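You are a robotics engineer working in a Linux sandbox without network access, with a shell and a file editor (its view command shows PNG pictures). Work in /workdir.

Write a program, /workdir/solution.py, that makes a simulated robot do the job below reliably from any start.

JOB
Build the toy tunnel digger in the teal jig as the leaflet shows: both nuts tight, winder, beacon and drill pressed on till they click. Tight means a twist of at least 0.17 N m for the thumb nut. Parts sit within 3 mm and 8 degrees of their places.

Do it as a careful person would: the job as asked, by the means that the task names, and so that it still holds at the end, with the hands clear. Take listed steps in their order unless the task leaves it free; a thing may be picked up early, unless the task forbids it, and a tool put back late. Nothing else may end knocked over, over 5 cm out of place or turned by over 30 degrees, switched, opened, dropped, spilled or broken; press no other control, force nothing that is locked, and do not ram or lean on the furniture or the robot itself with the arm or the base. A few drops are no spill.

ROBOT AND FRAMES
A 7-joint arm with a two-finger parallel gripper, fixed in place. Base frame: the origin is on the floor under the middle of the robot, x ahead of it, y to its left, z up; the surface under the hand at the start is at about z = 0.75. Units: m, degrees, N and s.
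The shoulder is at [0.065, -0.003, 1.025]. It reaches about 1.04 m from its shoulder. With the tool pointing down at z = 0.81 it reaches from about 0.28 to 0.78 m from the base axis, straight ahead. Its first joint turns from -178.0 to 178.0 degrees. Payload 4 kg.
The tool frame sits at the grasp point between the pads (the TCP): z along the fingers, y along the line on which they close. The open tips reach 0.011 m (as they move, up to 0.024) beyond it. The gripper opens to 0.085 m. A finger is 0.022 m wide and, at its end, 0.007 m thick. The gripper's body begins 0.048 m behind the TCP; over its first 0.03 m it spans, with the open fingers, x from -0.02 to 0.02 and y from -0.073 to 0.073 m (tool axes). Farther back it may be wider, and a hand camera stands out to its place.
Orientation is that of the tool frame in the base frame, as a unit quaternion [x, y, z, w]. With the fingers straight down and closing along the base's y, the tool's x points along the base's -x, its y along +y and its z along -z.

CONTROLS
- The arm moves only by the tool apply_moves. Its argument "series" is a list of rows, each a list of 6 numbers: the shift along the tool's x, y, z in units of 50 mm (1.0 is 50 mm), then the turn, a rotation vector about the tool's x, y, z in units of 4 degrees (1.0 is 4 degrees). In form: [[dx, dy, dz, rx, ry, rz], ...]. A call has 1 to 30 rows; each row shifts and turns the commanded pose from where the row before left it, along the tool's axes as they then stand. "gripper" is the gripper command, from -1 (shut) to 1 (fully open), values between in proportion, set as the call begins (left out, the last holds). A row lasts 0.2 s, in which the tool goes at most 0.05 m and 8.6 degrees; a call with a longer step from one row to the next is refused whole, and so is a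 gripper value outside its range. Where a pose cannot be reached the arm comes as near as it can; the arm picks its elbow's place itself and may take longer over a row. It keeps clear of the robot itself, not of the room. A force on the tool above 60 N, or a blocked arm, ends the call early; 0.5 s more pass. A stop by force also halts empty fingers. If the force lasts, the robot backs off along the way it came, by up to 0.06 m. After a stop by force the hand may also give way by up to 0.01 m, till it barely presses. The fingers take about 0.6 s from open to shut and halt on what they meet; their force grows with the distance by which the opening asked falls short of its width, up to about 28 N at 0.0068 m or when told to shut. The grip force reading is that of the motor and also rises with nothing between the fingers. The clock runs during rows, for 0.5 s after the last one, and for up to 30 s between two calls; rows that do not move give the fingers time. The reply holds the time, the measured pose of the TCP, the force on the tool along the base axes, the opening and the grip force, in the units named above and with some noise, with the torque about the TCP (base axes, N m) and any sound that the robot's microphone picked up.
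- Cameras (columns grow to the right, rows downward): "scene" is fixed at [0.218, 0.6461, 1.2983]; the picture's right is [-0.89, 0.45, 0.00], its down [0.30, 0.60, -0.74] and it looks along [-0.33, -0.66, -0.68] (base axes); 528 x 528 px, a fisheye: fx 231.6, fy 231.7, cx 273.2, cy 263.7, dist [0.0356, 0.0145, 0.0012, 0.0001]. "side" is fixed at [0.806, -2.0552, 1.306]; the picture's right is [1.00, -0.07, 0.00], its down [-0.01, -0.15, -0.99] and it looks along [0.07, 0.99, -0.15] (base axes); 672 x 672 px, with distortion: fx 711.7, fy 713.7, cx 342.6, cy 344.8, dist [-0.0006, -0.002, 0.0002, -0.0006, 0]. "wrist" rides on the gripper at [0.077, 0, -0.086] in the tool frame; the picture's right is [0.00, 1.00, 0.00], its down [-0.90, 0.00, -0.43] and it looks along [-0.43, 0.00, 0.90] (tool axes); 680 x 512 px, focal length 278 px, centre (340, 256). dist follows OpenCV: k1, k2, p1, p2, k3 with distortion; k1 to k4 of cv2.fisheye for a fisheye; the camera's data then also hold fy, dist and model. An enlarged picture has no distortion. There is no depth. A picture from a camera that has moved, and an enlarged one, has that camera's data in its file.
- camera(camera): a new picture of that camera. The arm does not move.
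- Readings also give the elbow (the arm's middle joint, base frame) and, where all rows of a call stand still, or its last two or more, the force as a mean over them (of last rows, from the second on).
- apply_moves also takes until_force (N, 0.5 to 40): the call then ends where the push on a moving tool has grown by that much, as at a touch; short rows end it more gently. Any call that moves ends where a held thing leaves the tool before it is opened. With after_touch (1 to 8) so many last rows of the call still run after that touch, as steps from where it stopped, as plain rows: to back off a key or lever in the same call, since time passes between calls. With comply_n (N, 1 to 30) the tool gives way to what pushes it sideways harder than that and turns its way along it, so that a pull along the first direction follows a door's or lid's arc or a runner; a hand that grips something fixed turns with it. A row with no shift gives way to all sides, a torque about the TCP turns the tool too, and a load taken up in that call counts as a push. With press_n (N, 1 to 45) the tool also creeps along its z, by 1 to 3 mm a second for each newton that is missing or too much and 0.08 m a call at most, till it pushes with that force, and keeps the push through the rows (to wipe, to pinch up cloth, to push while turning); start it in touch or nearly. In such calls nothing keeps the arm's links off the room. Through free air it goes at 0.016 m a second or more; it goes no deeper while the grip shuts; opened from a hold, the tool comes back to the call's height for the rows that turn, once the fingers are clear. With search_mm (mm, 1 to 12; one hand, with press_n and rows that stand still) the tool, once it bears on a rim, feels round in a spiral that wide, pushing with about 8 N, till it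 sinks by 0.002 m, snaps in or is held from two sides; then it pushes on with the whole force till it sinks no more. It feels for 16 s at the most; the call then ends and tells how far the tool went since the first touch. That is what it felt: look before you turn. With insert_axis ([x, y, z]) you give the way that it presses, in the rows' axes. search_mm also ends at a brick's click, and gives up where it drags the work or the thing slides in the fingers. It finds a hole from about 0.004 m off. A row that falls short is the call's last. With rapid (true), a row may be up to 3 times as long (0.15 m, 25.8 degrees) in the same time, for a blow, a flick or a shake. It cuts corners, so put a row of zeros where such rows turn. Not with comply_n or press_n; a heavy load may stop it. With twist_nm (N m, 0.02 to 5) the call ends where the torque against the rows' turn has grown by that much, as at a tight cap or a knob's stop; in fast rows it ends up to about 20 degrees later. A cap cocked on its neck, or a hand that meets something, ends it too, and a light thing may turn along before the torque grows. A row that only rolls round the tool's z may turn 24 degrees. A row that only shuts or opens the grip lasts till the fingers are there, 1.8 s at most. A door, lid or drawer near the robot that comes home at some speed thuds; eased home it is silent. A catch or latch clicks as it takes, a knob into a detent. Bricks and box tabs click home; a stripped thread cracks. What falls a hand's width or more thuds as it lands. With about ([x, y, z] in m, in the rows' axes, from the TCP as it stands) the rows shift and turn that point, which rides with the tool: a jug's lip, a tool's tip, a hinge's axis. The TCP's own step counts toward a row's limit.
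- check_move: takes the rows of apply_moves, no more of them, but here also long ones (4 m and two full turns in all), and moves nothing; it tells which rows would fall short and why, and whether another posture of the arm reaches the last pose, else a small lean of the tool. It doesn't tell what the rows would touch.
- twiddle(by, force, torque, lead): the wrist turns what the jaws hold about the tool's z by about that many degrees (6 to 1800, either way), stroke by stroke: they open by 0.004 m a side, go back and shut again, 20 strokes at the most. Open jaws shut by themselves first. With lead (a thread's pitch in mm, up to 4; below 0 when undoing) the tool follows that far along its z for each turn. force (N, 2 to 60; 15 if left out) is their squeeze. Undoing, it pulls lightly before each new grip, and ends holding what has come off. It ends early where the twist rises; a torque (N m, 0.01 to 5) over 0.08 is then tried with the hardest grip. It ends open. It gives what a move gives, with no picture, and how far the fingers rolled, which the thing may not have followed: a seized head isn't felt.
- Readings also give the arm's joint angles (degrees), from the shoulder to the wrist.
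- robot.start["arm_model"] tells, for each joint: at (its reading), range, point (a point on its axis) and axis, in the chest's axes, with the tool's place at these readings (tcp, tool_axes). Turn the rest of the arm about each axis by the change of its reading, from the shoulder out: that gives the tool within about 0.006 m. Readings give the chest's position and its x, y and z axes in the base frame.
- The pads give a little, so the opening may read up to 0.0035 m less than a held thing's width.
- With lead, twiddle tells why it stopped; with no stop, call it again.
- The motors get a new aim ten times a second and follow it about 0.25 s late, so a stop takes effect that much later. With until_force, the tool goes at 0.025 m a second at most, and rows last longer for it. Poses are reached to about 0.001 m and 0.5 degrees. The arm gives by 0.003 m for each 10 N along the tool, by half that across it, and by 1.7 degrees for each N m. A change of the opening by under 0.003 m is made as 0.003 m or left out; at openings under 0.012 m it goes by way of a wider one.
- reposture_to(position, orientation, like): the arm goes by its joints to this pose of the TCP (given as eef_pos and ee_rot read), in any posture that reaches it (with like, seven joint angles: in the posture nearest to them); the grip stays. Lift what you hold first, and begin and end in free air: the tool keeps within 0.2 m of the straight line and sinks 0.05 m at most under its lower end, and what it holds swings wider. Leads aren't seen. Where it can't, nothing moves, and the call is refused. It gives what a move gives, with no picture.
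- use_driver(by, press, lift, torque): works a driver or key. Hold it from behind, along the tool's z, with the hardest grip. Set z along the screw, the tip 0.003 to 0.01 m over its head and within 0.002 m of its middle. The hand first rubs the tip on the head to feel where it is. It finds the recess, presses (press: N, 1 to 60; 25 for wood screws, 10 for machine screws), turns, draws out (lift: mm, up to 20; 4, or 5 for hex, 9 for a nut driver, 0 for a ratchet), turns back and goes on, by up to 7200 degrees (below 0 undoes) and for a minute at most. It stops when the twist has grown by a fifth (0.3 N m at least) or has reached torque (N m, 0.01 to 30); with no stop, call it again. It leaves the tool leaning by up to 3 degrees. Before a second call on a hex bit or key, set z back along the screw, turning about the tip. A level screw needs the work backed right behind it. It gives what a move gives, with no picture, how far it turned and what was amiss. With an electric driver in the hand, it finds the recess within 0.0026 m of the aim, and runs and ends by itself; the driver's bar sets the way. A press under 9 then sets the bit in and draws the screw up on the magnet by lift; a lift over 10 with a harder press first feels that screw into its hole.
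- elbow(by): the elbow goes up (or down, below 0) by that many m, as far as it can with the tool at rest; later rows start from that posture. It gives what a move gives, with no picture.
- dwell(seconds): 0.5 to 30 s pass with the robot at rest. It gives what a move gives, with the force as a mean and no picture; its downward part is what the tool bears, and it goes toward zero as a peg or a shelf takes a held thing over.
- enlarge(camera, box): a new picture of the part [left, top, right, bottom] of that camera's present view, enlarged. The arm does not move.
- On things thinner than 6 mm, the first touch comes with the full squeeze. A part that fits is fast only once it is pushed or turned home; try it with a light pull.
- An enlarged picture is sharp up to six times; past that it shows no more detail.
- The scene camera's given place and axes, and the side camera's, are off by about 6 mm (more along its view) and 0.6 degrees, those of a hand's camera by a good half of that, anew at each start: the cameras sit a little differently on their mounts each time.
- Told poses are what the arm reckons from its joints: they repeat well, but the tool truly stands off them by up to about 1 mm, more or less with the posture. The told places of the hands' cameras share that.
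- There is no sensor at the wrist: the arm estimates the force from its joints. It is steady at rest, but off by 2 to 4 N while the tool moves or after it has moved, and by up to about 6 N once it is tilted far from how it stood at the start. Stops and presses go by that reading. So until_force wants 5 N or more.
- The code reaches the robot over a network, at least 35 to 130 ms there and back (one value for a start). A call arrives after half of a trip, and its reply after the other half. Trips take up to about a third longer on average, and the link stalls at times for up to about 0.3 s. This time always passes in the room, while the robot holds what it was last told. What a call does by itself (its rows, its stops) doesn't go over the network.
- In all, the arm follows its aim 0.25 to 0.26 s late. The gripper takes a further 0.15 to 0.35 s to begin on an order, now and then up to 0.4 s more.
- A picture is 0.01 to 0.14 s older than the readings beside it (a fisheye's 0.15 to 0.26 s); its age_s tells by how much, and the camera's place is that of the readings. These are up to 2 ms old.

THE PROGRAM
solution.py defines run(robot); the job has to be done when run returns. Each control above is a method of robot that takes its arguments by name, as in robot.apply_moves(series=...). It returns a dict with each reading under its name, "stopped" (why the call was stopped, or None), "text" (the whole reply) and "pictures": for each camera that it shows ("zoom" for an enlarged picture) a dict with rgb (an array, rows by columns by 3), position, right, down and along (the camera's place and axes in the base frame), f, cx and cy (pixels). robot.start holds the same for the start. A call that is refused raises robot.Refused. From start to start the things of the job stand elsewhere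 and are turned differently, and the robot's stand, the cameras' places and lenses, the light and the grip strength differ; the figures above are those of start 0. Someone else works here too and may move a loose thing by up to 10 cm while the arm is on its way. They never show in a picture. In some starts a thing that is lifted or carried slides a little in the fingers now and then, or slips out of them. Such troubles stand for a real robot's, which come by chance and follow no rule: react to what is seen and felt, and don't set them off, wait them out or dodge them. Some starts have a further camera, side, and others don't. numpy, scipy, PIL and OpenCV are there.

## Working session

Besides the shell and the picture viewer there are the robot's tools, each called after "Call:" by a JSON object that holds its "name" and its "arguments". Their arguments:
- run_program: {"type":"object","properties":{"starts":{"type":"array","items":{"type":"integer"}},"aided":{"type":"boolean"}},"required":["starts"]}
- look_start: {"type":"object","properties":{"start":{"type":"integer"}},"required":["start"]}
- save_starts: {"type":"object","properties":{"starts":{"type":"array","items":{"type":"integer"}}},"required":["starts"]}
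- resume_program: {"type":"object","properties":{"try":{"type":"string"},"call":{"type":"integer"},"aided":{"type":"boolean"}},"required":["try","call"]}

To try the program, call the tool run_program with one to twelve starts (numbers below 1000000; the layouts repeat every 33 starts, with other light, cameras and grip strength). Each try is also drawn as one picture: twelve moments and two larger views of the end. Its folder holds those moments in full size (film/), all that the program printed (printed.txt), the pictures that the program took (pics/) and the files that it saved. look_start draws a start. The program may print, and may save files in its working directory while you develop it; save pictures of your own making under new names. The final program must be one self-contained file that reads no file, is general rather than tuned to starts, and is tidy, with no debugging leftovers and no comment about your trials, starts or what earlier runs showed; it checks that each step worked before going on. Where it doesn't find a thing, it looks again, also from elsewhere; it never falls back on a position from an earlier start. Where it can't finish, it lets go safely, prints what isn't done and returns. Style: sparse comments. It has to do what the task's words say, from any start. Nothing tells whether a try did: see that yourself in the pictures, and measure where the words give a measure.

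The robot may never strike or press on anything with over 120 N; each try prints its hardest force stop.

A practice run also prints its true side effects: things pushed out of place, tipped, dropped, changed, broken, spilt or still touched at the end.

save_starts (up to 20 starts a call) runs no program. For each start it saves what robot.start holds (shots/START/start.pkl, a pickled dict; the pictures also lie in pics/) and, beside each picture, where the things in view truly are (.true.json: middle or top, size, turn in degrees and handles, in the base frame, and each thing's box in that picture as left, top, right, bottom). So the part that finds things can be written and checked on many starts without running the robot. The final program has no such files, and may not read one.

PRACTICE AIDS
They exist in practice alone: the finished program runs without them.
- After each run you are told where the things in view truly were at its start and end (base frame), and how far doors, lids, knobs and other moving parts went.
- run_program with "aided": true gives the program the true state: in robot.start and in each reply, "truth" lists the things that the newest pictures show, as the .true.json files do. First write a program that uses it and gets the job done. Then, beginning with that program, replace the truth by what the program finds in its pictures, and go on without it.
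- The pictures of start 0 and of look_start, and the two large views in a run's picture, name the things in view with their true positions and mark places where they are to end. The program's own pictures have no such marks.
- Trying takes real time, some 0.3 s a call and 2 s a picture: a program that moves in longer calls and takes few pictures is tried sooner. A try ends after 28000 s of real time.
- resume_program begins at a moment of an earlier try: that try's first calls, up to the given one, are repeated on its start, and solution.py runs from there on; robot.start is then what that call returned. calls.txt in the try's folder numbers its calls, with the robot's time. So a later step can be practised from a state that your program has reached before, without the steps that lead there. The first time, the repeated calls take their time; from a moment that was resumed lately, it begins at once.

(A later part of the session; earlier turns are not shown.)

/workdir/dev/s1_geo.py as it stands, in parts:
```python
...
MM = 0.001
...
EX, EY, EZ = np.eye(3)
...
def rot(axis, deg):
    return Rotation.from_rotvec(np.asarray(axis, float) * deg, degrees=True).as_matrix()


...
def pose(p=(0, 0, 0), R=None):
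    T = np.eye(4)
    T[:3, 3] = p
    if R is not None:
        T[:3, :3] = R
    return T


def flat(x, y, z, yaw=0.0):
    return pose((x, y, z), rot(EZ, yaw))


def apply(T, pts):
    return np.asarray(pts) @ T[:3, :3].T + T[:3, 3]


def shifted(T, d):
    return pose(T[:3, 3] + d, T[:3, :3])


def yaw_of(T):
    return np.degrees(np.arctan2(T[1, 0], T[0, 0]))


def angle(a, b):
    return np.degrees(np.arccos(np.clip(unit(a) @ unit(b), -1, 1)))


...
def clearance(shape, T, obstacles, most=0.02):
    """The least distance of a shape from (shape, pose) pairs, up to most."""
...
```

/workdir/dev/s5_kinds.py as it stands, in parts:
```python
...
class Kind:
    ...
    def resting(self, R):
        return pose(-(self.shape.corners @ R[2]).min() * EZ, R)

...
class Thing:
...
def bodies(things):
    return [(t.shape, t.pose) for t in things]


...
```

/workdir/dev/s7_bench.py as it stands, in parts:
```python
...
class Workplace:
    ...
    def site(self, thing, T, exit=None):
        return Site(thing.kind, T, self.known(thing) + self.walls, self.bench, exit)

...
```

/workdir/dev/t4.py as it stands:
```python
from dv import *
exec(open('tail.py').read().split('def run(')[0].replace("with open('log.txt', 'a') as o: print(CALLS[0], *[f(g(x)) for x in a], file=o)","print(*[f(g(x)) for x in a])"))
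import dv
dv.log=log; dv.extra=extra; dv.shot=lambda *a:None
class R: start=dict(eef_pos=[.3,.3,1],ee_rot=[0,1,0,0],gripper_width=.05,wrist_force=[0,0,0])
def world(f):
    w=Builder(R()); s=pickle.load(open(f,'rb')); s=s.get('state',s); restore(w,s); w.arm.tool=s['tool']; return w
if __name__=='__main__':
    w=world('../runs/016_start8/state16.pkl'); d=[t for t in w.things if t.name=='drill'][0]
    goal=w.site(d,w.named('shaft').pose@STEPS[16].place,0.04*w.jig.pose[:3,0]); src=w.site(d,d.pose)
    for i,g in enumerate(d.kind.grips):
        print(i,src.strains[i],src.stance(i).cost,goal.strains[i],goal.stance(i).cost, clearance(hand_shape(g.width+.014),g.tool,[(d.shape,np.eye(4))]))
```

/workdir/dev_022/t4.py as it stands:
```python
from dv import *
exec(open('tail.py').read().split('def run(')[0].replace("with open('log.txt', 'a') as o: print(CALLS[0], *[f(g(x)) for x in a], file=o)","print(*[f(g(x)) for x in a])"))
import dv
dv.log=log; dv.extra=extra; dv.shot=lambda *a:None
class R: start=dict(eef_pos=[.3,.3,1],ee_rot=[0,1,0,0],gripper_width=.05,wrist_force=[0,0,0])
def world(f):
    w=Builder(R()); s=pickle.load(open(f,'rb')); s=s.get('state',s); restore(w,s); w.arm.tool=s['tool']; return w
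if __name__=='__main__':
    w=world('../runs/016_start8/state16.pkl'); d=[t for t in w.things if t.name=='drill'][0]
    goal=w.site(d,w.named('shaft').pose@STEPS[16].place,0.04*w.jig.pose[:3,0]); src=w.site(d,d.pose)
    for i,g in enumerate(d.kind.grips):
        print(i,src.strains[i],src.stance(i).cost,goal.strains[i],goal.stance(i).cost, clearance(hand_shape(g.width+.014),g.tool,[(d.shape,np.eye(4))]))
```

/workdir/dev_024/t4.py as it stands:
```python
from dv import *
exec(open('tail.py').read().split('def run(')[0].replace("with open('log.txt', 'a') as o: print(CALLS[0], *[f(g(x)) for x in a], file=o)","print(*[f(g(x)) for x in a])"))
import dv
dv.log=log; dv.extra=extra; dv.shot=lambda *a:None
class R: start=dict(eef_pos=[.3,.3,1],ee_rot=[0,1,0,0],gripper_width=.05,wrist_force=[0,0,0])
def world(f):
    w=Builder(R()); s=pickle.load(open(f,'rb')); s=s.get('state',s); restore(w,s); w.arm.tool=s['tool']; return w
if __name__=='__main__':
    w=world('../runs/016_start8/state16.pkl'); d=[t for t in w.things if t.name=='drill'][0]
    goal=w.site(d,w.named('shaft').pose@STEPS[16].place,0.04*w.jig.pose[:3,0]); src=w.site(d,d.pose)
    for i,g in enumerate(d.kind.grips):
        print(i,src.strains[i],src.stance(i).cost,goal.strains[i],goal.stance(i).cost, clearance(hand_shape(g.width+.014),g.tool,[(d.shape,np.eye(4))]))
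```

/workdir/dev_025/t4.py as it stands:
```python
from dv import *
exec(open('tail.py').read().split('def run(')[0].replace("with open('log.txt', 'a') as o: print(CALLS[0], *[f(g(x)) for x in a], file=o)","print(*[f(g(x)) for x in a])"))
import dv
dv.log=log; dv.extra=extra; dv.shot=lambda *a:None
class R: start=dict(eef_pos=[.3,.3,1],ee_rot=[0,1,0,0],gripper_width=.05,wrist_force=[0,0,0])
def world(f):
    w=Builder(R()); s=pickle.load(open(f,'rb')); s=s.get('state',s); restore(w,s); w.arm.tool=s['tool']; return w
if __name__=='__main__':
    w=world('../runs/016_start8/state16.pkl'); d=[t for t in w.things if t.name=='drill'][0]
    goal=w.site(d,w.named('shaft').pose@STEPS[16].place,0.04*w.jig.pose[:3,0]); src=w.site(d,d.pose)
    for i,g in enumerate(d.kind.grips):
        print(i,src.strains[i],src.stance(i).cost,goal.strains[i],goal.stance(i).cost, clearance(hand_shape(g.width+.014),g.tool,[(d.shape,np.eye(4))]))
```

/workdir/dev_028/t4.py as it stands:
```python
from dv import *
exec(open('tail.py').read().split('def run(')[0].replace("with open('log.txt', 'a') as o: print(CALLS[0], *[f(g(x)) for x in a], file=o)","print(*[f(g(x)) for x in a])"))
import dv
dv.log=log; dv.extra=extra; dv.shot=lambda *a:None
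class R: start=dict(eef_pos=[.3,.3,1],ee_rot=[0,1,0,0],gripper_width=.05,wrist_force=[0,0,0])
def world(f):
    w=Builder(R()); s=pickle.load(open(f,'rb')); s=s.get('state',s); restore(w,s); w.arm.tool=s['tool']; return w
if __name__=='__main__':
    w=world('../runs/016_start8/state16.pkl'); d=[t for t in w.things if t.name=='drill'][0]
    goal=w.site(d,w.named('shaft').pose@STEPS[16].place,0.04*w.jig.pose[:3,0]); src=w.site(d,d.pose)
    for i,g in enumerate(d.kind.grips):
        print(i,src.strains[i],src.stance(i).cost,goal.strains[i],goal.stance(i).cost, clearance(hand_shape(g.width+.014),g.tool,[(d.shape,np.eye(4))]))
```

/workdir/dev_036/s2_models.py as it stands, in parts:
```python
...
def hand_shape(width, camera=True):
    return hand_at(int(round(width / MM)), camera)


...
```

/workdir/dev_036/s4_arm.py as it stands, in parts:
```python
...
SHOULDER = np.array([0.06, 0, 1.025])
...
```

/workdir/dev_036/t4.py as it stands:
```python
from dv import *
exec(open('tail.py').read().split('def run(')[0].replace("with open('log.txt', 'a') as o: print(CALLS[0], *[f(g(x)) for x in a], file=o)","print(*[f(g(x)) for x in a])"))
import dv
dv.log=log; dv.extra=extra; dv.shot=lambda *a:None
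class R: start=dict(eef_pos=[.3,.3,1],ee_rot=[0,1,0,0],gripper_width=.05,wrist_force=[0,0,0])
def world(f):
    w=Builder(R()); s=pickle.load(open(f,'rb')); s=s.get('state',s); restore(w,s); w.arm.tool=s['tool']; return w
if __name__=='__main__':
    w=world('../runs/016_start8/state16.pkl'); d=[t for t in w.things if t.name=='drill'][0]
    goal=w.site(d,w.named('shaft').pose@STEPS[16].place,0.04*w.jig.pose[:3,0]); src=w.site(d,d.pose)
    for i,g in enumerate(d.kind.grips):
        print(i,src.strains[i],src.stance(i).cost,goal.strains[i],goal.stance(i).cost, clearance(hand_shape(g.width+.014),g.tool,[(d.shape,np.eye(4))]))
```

```bash
cd /workdir/dev; cat > t40.py <<'E'
from t4 import *
f,at=('038_start63/v03550.pkl',(0.0043,0.0739))
w=world('../runs/'+f); k=w.kinds['winder']
print('jig',w.jig.pose[:3,3],yaw_of(w.jig.pose),'leaflet',(inv(w.jig.pose)@w.things[1].pose)[:3,3], np.linalg.norm((w.jig.pose[:3,3]-SHOULDER)[:2]))
th=Thing('winder',k.shape,np.eye(4),k); w.things.append(th); w.held=None
for yaw in (0,60,90):
    S=k.resting(rot(EX,103))
    th.pose=w.jig.pose@flat(*at,0,yaw)@shifted(S,-apply(S,k.shape.middle)*[1,1,0])
    s=w.site(th,th.pose)
    for i,g in enumerate(k.grips):
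        for a in range(2):
            if np.isfinite(s.strains[i,a]) and clearance(hand_shape(g.width),s.tools[i,a],[w.bench])>0:
                T=s.tools[i,a]
                print(yaw,i,a,round(s.strains[i,a],1),round(g.width/MM),'tilt',round(angle(T[:3,2],-EZ)),[(t.name,round(c/MM,1)) for t in w.things if t is not th and (c:=clearance(hand_shape(g.width+.0065),T,bodies([t])))<0.002])
E
python t40.py
```

```text
jig [0.4  0.48 0.75] -44.90559254446066 leaflet [0.02 0.09 0.  ] 0.5915340151316395
0 38 0 0.1 30 tilt 5 [('jig', np.float64(-4.4)), ('leaflet', np.float64(-13.2)), ('axle', np.float64(0.5)), ('axle', np.float64(-2.6))]
0 40 0 0.2 30 tilt 13 [('shell', np.float64(-4.0)), ('chassis', np.float64(-6.9)), ('nut', np.float64(-12.9)), ('axle', np.float64(-1.0)), ('axle', np.float64(-3.5))]
0 48 0 0.2 34 tilt 0 [('jig', np.float64(-3.9)), ('leaflet', np.float64(-9.8)), ('shell', np.float64(-8.6)), ('chassis', np.float64(-8.6)), ('red gear', np.float64(0.2))]
0 49 0 0.2 34 tilt 0 [('jig', np.float64(-3.9)), ('leaflet', np.float64(-9.8)), ('shell', np.float64(-8.6)), ('chassis', np.float64(-8.6)), ('red gear', np.float64(0.2))]
0 50 0 0.7 34 tilt 18 [('jig', np.float64(-4.2)), ('leaflet', np.float64(-9.8)), ('shell', np.float64(-8.6)), ('chassis', np.float64(-8.6)), ('red gear', np.float64(0.2))]
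0 51 0 0.6 34 tilt 18 [('jig', np.float64(-4.8)), ('leaflet', np.float64(-9.8)), ('shell', np.float64(-8.6)), ('chassis', np.float64(-8.6)), ('red gear', np.float64(0.2))]
0 52 0 0.5 34 tilt 18 [('jig', np.float64(-4.8)), ('leaflet', np.float64(-9.7)), ('shell', np.float64(-8.7)), ('chassis', np.float64(-8.7)), ('red gear', np.float64(1.9))]
0 53 0 0.5 34 tilt 18 [('jig', np.float64(-4.2)), ('leaflet', np.float64(-9.7)), ('shell', np.float64(-8.7)), ('chassis', np.float64(-8.7)), ('red gear', np.float64(1.9))]
0 54 0 4.8 34 tilt 36 [('jig', np.float64(-4.6)), ('leaflet', np.float64(-13.8)), ('shell', np.float64(-8.5)), ('chassis', np.float64(-8.4)), ('axle', np.float64(-2.0))]
0 55 0 4.6 34 tilt 36 [('jig', np.float64(-3.2)), ('leaflet', np.float64(-13.8)), ('shell', np.float64(-8.5)), ('chassis', np.float64(-8.4)), ('axle', np.float64(-2.0))]
0 56 0 0.8 34 tilt 36 [('jig', np.float64(-3.2)), ('leaflet', np.float64(-13.7)), ('shell', np.float64(-8.8)), ('chassis', np.float64(-8.8)), ('axle', np.float64(-6.3))]
0 57 0 0.9 34 tilt 36 [('jig', np.float64(-4.6)), ('leaflet', np.float64(-13.7)), ('shell', np.float64(-8.8)), ('chassis', np.float64(-8.8)), ('axle', np.float64(-6.3))]
60 38 0 0.2 30 tilt 5 [('jig', np.float64(-4.4)), ('leaflet', np.float64(-1.4)), ('shell', np.float64(-9.3)), ('chassis', np.float64(-9.7)), ('red gear', np.float64(-2.5))]
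60 39 0 0.7 30 tilt 5 [('jig', np.float64(-4.4)), ('leaflet', np.float64(-1.4)), ('shell', np.float64(-9.3)), ('chassis', np.float64(-9.7)), ('red gear', np.float64(-2.5))]
60 40 0 0.4 30 tilt 13 [('jig', np.float64(-3.9)), ('leaflet', np.float64(-5.6)), ('shell', np.float64(-13.3)), ('chassis', np.float64(-10.6)), ('nut', np.float64(1.7)), ('red gear', np.float64(-4.1))]
60 41 0 0.5 30 tilt 13 [('jig', np.float64(-4.3)), ('leaflet', np.float64(-5.6)), ('shell', np.float64(-13.3)), ('chassis', np.float64(-10.6)), ('nut', np.float64(1.7)), ('red gear', np.float64(-4.1))]
60 42 0 0.9 30 tilt 33 [('jig', np.float64(-4.9)), ('leaflet', np.float64(-1.6)), ('shell', np.float64(-15.4)), ('chassis', np.float64(-12.1)), ('shaft', np.float64(-2.3)), ('axle', np.float64(-4.5)), ('red gear', np.float64(-5.6)), ('blue gear', np.float64(-4.4))]
60 43 0 0.8 30 tilt 33 [('jig', np.float64(-4.2)), ('leaflet', np.float64(-1.6)), ('shell', np.float64(-14.4)), ('chassis', np.float64(-12.1)), ('shaft', np.float64(-14.2)), ('axle', np.float64(-4.5)), ('red gear', np.float64(-5.6)), ('blue gear', np.float64(-4.4))]
60 44 0 1.9 30 tilt 47 [('jig', np.float64(-5.9)), ('leaflet', np.float64(-0.0)), ('shell', np.float64(-25.7)), ('chassis', np.float64(-13.4)), ('shaft', np.float64(-17.4)), ('axle', np.float64(-14.0)), ('red gear', np.float64(-4.6)), ('blue gear', np.float64(-12.8))]
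60 45 0 1.4 30 tilt 47 [('jig', np.float64(-5.9)), ('leaflet', np.float64(-0.0)), ('shell', np.float64(-25.7)), ('chassis', np.float64(-13.4)), ('shaft', np.float64(-15.6)), ('axle', np.float64(-14.0)), ('red gear', np.float64(-4.6)), ('blue gear', np.float64(-12.8))]
60 46 0 2.7 30 tilt 58 [('jig', np.float64(-9.6)), ('leaflet', np.float64(-0.3)), ('shell', np.float64(-29.0)), ('chassis', np.float64(-17.1)), ('shaft', np.float64(-31.2)), ('axle', np.float64(-13.8)), ('red gear', np.float64(-1.5)), ('blue gear', np.float64(-14.0))]
60 48 0 0.1 34 tilt 0 [('jig', np.float64(-3.1)), ('leaflet', np.float64(-11.5)), ('axle', np.float64(-5.3))]
60 49 0 0.9 34 tilt 0 [('jig', np.float64(-3.1)), ('leaflet', np.float64(-2.7)), ('axle', np.float64(-5.3))]
60 50 0 0.4 34 tilt 18 [('jig', np.float64(1.8)), ('leaflet', np.float64(-8.4)), ('shell', np.float64(-6.6)), ('chassis', np.float64(-1.6)), ('nut', np.float64(-3.0)), ('motor', np.float64(1.1)), ('axle', np.float64(-5.0))]
60 51 0 0.7 34 tilt 18 [('jig', np.float64(1.8)), ('leaflet', np.float64(-8.4)), ('shell', np.float64(-6.6)), ('chassis', np.float64(-1.6)), ('nut', np.float64(-3.0)), ('motor', np.float64(1.0)), ('axle', np.float64(-5.0))]
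60 54 0 1.6 34 tilt 36 [('jig', np.float64(-4.9)), ('leaflet', np.float64(-4.2)), ('shell', np.float64(-17.7)), ('chassis', np.float64(-13.6)), ('nut', np.float64(-21.6)), ('motor', np.float64(-20.9)), ('axle', np.float64(-2.7)), ('axle', np.float64(-1.5)), ('red gear', np.float64(-3.2)), ('blue gear', np.float64(-3.0)), ('nut', np.float64(-1.1))]
60 55 0 1.6 34 tilt 36 [('jig', np.float64(-4.9)), ('leaflet', np.float64(-4.2)), ('shell', np.float64(-15.5)), ('chassis', np.float64(-13.6)), ('nut', np.float64(-21.6)), ('motor', np.float64(-20.9)), ('axle', np.float64(-14.4)), ('axle', np.float64(-1.5)), ('red gear', np.float64(-3.2)), ('blue gear', np.float64(-3.0)), ('nut', np.float64(-1.1))]
90 36 0 0.8 30 tilt 23 [('jig', np.float64(-4.3)), ('leaflet', np.float64(-7.9)), ('shell', np.float64(-7.2)), ('chassis', np.float64(-6.9)), ('red gear', np.float64(2.0))]
90 37 0 0.9 30 tilt 23 [('jig', np.float64(-4.5)), ('leaflet', np.float64(-7.9)), ('shell', np.float64(-7.2)), ('chassis', np.float64(-6.9)), ('red gear', np.float64(2.0))]
90 38 0 0.3 30 tilt 5 [('jig', np.float64(-4.4)), ('leaflet', np.float64(-7.2)), ('shell', np.float64(-7.4)), ('chassis', np.float64(-7.0)), ('axle', np.float64(-0.5)), ('red gear', np.float64(2.0))]
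90 39 0 0.3 30 tilt 5 [('jig', np.float64(-4.4)), ('leaflet', np.float64(-7.2)), ('shell', np.float64(-7.4)), ('chassis', np.float64(-7.0)), ('axle', np.float64(-0.5)), ('red gear', np.float64(2.0))]
90 40 0 0.5 30 tilt 13 [('jig', np.float64(-5.0)), ('leaflet', np.float64(-7.0)), ('shell', np.float64(-7.5)), ('chassis', np.float64(-7.1)), ('axle', np.float64(0.5))]
90 41 0 0.4 30 tilt 13 [('jig', np.float64(-5.0)), ('leaflet', np.float64(-7.0)), ('shell', np.float64(-7.5)), ('chassis', np.float64(-7.1)), ('axle', np.float64(0.5))]
90 42 0 0.8 30 tilt 33 [('jig', np.float64(-4.9)), ('leaflet', np.float64(-10.1)), ('shell', np.float64(-7.8)), ('chassis', np.float64(-7.3)), ('axle', np.float64(-11.2))]
90 43 0 0.7 30 tilt 33 [('jig', np.float64(-3.3)), ('leaflet', np.float64(-10.1)), ('shell', np.float64(-7.8)), ('chassis', np.float64(-7.3)), ('axle', np.float64(-11.2))]
90 44 0 1.1 30 tilt 47 [('jig', np.float64(-3.9)), ('leaflet', np.float64(-14.3)), ('shell', np.float64(-8.3)), ('chassis', np.float64(-7.5)), ('axle', np.float64(-14.0))]
90 45 0 1.0 30 tilt 47 [('jig', np.float64(-3.1)), ('leaflet', np.float64(-14.3)), ('shell', np.float64(-8.3)), ('chassis', np.float64(-7.5)), ('axle', np.float64(-14.0))]
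90 46 0 1.8 30 tilt 58 [('jig', np.float64(-3.5)), ('leaflet', np.float64(-18.3)), ('shell', np.float64(-8.2)), ('chassis', np.float64(-8.0)), ('axle', np.float64(-12.7))]
90 48 0 0.0 34 tilt 0 [('leaflet', np.float64(-16.2))]
90 50 0 0.6 34 tilt 18 [('leaflet', np.float64(1.1)), ('shell', np.float64(-8.8)), ('chassis', np.float64(-11.6)), ('nut', np.float64(-16.3)), ('axle', np.float64(1.7))]
```

```bash
cd /workdir/runs; for d in $(ls -d 0[12]* 03[0-7]*); do [ -f $d/log.txt ] || continue; grep -q 'TEST DROP' $d/log.txt && continue; awk -v d=$d '/DROPPED/{n=$0; f=1; next} f&&/ study /{s=$0} f&&/ plan | TROUBLE|Traceback/{sub(/\(heard.*|\(\)$/,"",n); k=index(s,")"); print d, n, "=>", substr(s,k+1); f=0; s=""}' $d/log.txt; done | awk '{k=$1; sub(/.*start/,"",k); if(!(seen[k $4 $5]++)) print}' | cut -c1-150
```

```text
018_start2 95 DROPPED motor (-0.23 -0.126 0.091)  => 
018_start3 70 DROPPED axle (-0.067 -0.036 0.119)  => 
018_start3 100 DROPPED axle (-0.066 -0.035 0.122)  => 
021_start2 418 DROPPED winder (0.449 -0.023 0.065)  =>  0.00
021_start2 439 DROPPED winder (0.303 -0.018 0.091)  =>  99.30
022_start2 462 DROPPED winder (0.291 -0.019 0.095)  =>  0.00
022_start2 499 DROPPED seat (0.283 -0.075 0.092)  =>  90.00
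022_start2 530 DROPPED seat (0.36 -0.097 0.062)  =>  0.00
022_start4 80 DROPPED axle (-0.211 -0.089 0.105)  =>  0.00
022_start4 557 DROPPED pipe (0.179 -0.133 0.108)  =>  0.00
022_start9 37 DROPPED nut (0.175 -0.003 0.102)  =>  0.00
022_start9 53 DROPPED chassis (-0.195 0.018 0.059)  =>  0.00
022_start9 196 DROPPED shell (0.00 -0.001 0.141)  =>  0.00
023_start17 242 DROPPED shell (0.357 0.151 0.054)  =>  0.00
023_start18 112 DROPPED motor (-0.065 -0.106 0.119)  =>  90.00
023_start23 167 DROPPED shell (0.442 0.092 0.049)  => 
023_start5 64 DROPPED axle (-0.064 -0.037 0.15)  =>  0.00
023_start9 44 DROPPED nut (0.347 -0.082 0.053)  =>  0.00
024_start12 111 DROPPED motor (-0.211 -0.144 0.075)  =>  (153.68 (0.0717 -0.0864 0.0351))
024_start27 57 DROPPED axle (-0.205 -0.049 0.127)  =>  (0.00 (-0.209 -0.0384 0.0263))
024_start27 74 DROPPED axle (-0.213 -0.06 0.121)  =>  (0.00 (-0.186 -0.049 0.0264))
024_start27 203 DROPPED shell (0.244 0.027 0.127)  =>  (0.00 (0.262 0.00885 0.0203))
024_start27 557 DROPPED beacon (0.113 -0.027 0.176)  =>  (90.00 (0.335 0.138 0.00909))
024_start28 147 DROPPED blue gear (-0.201 -0.121 0.074)  =>  (34.60 (0.0721 -0.099 0.0173))
025_start18 651 DROPPED pipe (0.339 -0.105 0.091)  =>  (0.00 (0.39 -0.116 0.0227))
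025_start27 191 DROPPED nut (0.135 -0.046 0.123)  =>  (0.00 (0.136 -0.0464 0.0067))
025_start28 533 DROPPED pipe (0.336 -0.021 0.071)  =>  (0.00 (0.343 -0.0224 0.023))
025_start36 479 DROPPED cab (0.279 -0.072 0.099)  =>  (0.00 (0.33 -0.0896 0.0238))
025_start42 49 DROPPED nut (0.453 -0.176 0.053)  =>  (90.00 (0.444 -0.151 0.0121))
025_start42 532 DROPPED cab (0.091 -0.024 0.166)  =>  (90.00 (0.146 -0.0416 0.0228))
025_start49 124 DROPPED red gear (-0.215 -0.155 0.083)  =>  (0.00 (-0.247 -0.182 0.0108))
025_start49 506 DROPPED beacon (0.196 -0.109 0.112)  =>  (0.00 (0.244 -0.118 0.00945))
028_start27 99 DROPPED motor (-0.204 -0.084 0.093)  =>  (0.00 (-0.235 -0.104 0.0315))
028_start37 521 DROPPED pipe (0.155 -0.117 0.118)  =>  (0.00 (0.19 -0.14 0.0229))
028_start39 112 DROPPED red gear (-0.031 -0.089 0.089)  =>  (0.00 (-0.0388 -0.109 0.0107))
028_start39 332 DROPPED nut (0.241 -0.033 0.112)  =>  (90.00 (0.276 -0.0401 0.0113))
028_start41 108 DROPPED red gear (-0.144 -0.087 0.102)  =>  (121.53 (-0.234 -0.101 0.0129))
028_start47 525 DROPPED cab (0.279 -0.11 0.094)  =>  (0.00 (0.322 -0.107 0.0237))
036_start51 38 DROPPED chassis (-0.147 -0.007 0.136)  =>  (0.00 (-0.212 0.0162 0.0339))
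036_start54 112 DROPPED red gear (-0.115 -0.092 0.111)  =>  (0.00 (-0.11 -0.0843 0.0107))
036_start54 204 DROPPED shell (-0.142 -0.095 0.098)  =>  (0.00 (-0.145 -0.0975 0.0201))
036_start58 66 DROPPED axle (-0.066 -0.038 0.167)  =>  (24.35 (0.029 0.0152 0.0702))
036_start59 41 DROPPED chassis (0.09 -0.021 0.183)  =>  (44.97 (-0.0156 0.0773 0.0453))
036_start61 97 DROPPED axle (-0.142 -0.108 0.116)  =>  (0.00 (-0.171 -0.0873 0.026))
```

```bash
cd /workdir/dev; mkdir -p ../dev_038 && cp s?_*.py tail.py ../dev_038/; for f in s[1-8]_*.py; do awk -v f=$f 'length>120 && !/#D$/ {print f":"NR": "length}' $f; done | tr '\n' ' '
```

```text
s1_geo.py:3: 121 s1_geo.py:100: 123 s1_geo.py:133: 124 s1_geo.py:169: 127 s2_models.py:14: 124 s2_models.py:48: 122 s2_models.py:57: 129 s2_models.py:76: 127 s2_models.py:83: 130 s2_models.py:92: 122 s2_models.py:99: 130 s3_vision.py:94: 130 s3_vision.py:97: 126 s3_vision.py:118: 133 s3_vision.py:140: 121 s3_vision.py:184: 126 s3_vision.py:239: 124 s3_vision.py:286: 148 s3_vision.py:295: 131 s3_vision.py:303: 130 s4_arm.py:23: 132 s4_arm.py:26: 126 s4_arm.py:42: 130 s4_arm.py:82: 122 s4_arm.py:88: 164 s4_arm.py:189: 134 s4_arm.py:196: 124 s4_arm.py:212: 129 s4_arm.py:219: 132 s5_kinds.py:33: 125 s5_kinds.py:37: 122 s5_kinds.py:45: 127 s5_kinds.py:62: 134 s5_kinds.py:97: 122 s5_kinds.py:98: 138 s5_kinds.py:111: 132 s5_kinds.py:115: 131 s5_kinds.py:117: 132 s5_kinds.py:118: 126 s5_kinds.py:121: 129 s5_kinds.py:127: 133 s5_kinds.py:131: 125 s5_kinds.py:132: 128 s5_kinds.py:157: 124 s5_kinds.py:172: 127 s5_kinds.py:176: 121 s5_kinds.py:188: 155 s5_kinds.py:199: 132 s5_kinds.py:207: 122 s6_plan.py:14: 123 s6_plan.py:54: 126 s6_plan.py:94: 121 s6_plan.py:97: 126 s6_plan.py:118: 125 s7_bench.py:41: 135 s7_bench.py:44: 122 s7_bench.py:175: 124 s7_bench.py:186: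 124 s7_bench.py:191: 135 s7_bench.py:219: 123 s7_bench.py:224: 138 s7_bench.py:286: 124 s7_bench.py:302: 121 s7_bench.py:350: 122 s7_bench.py:358: 131 s8_job.py:35: 137 s8_job.py:107: 123 s8_job.py:138: 128 s8_job.py:169: 121 s8_job.py:222: 125 s8_job.py:224: 127 s8_job.py:228: 130 s8_job.py:267: 123 s8_job.py:279: 133 s8_job.py:287: 130 s8_job.py:294: 125 s8_job.py:306: 121 s8_job.py:308: 121 s8_job.py:311: 125 s8_job.py:314: 124 s8_job.py:362: 130 
```

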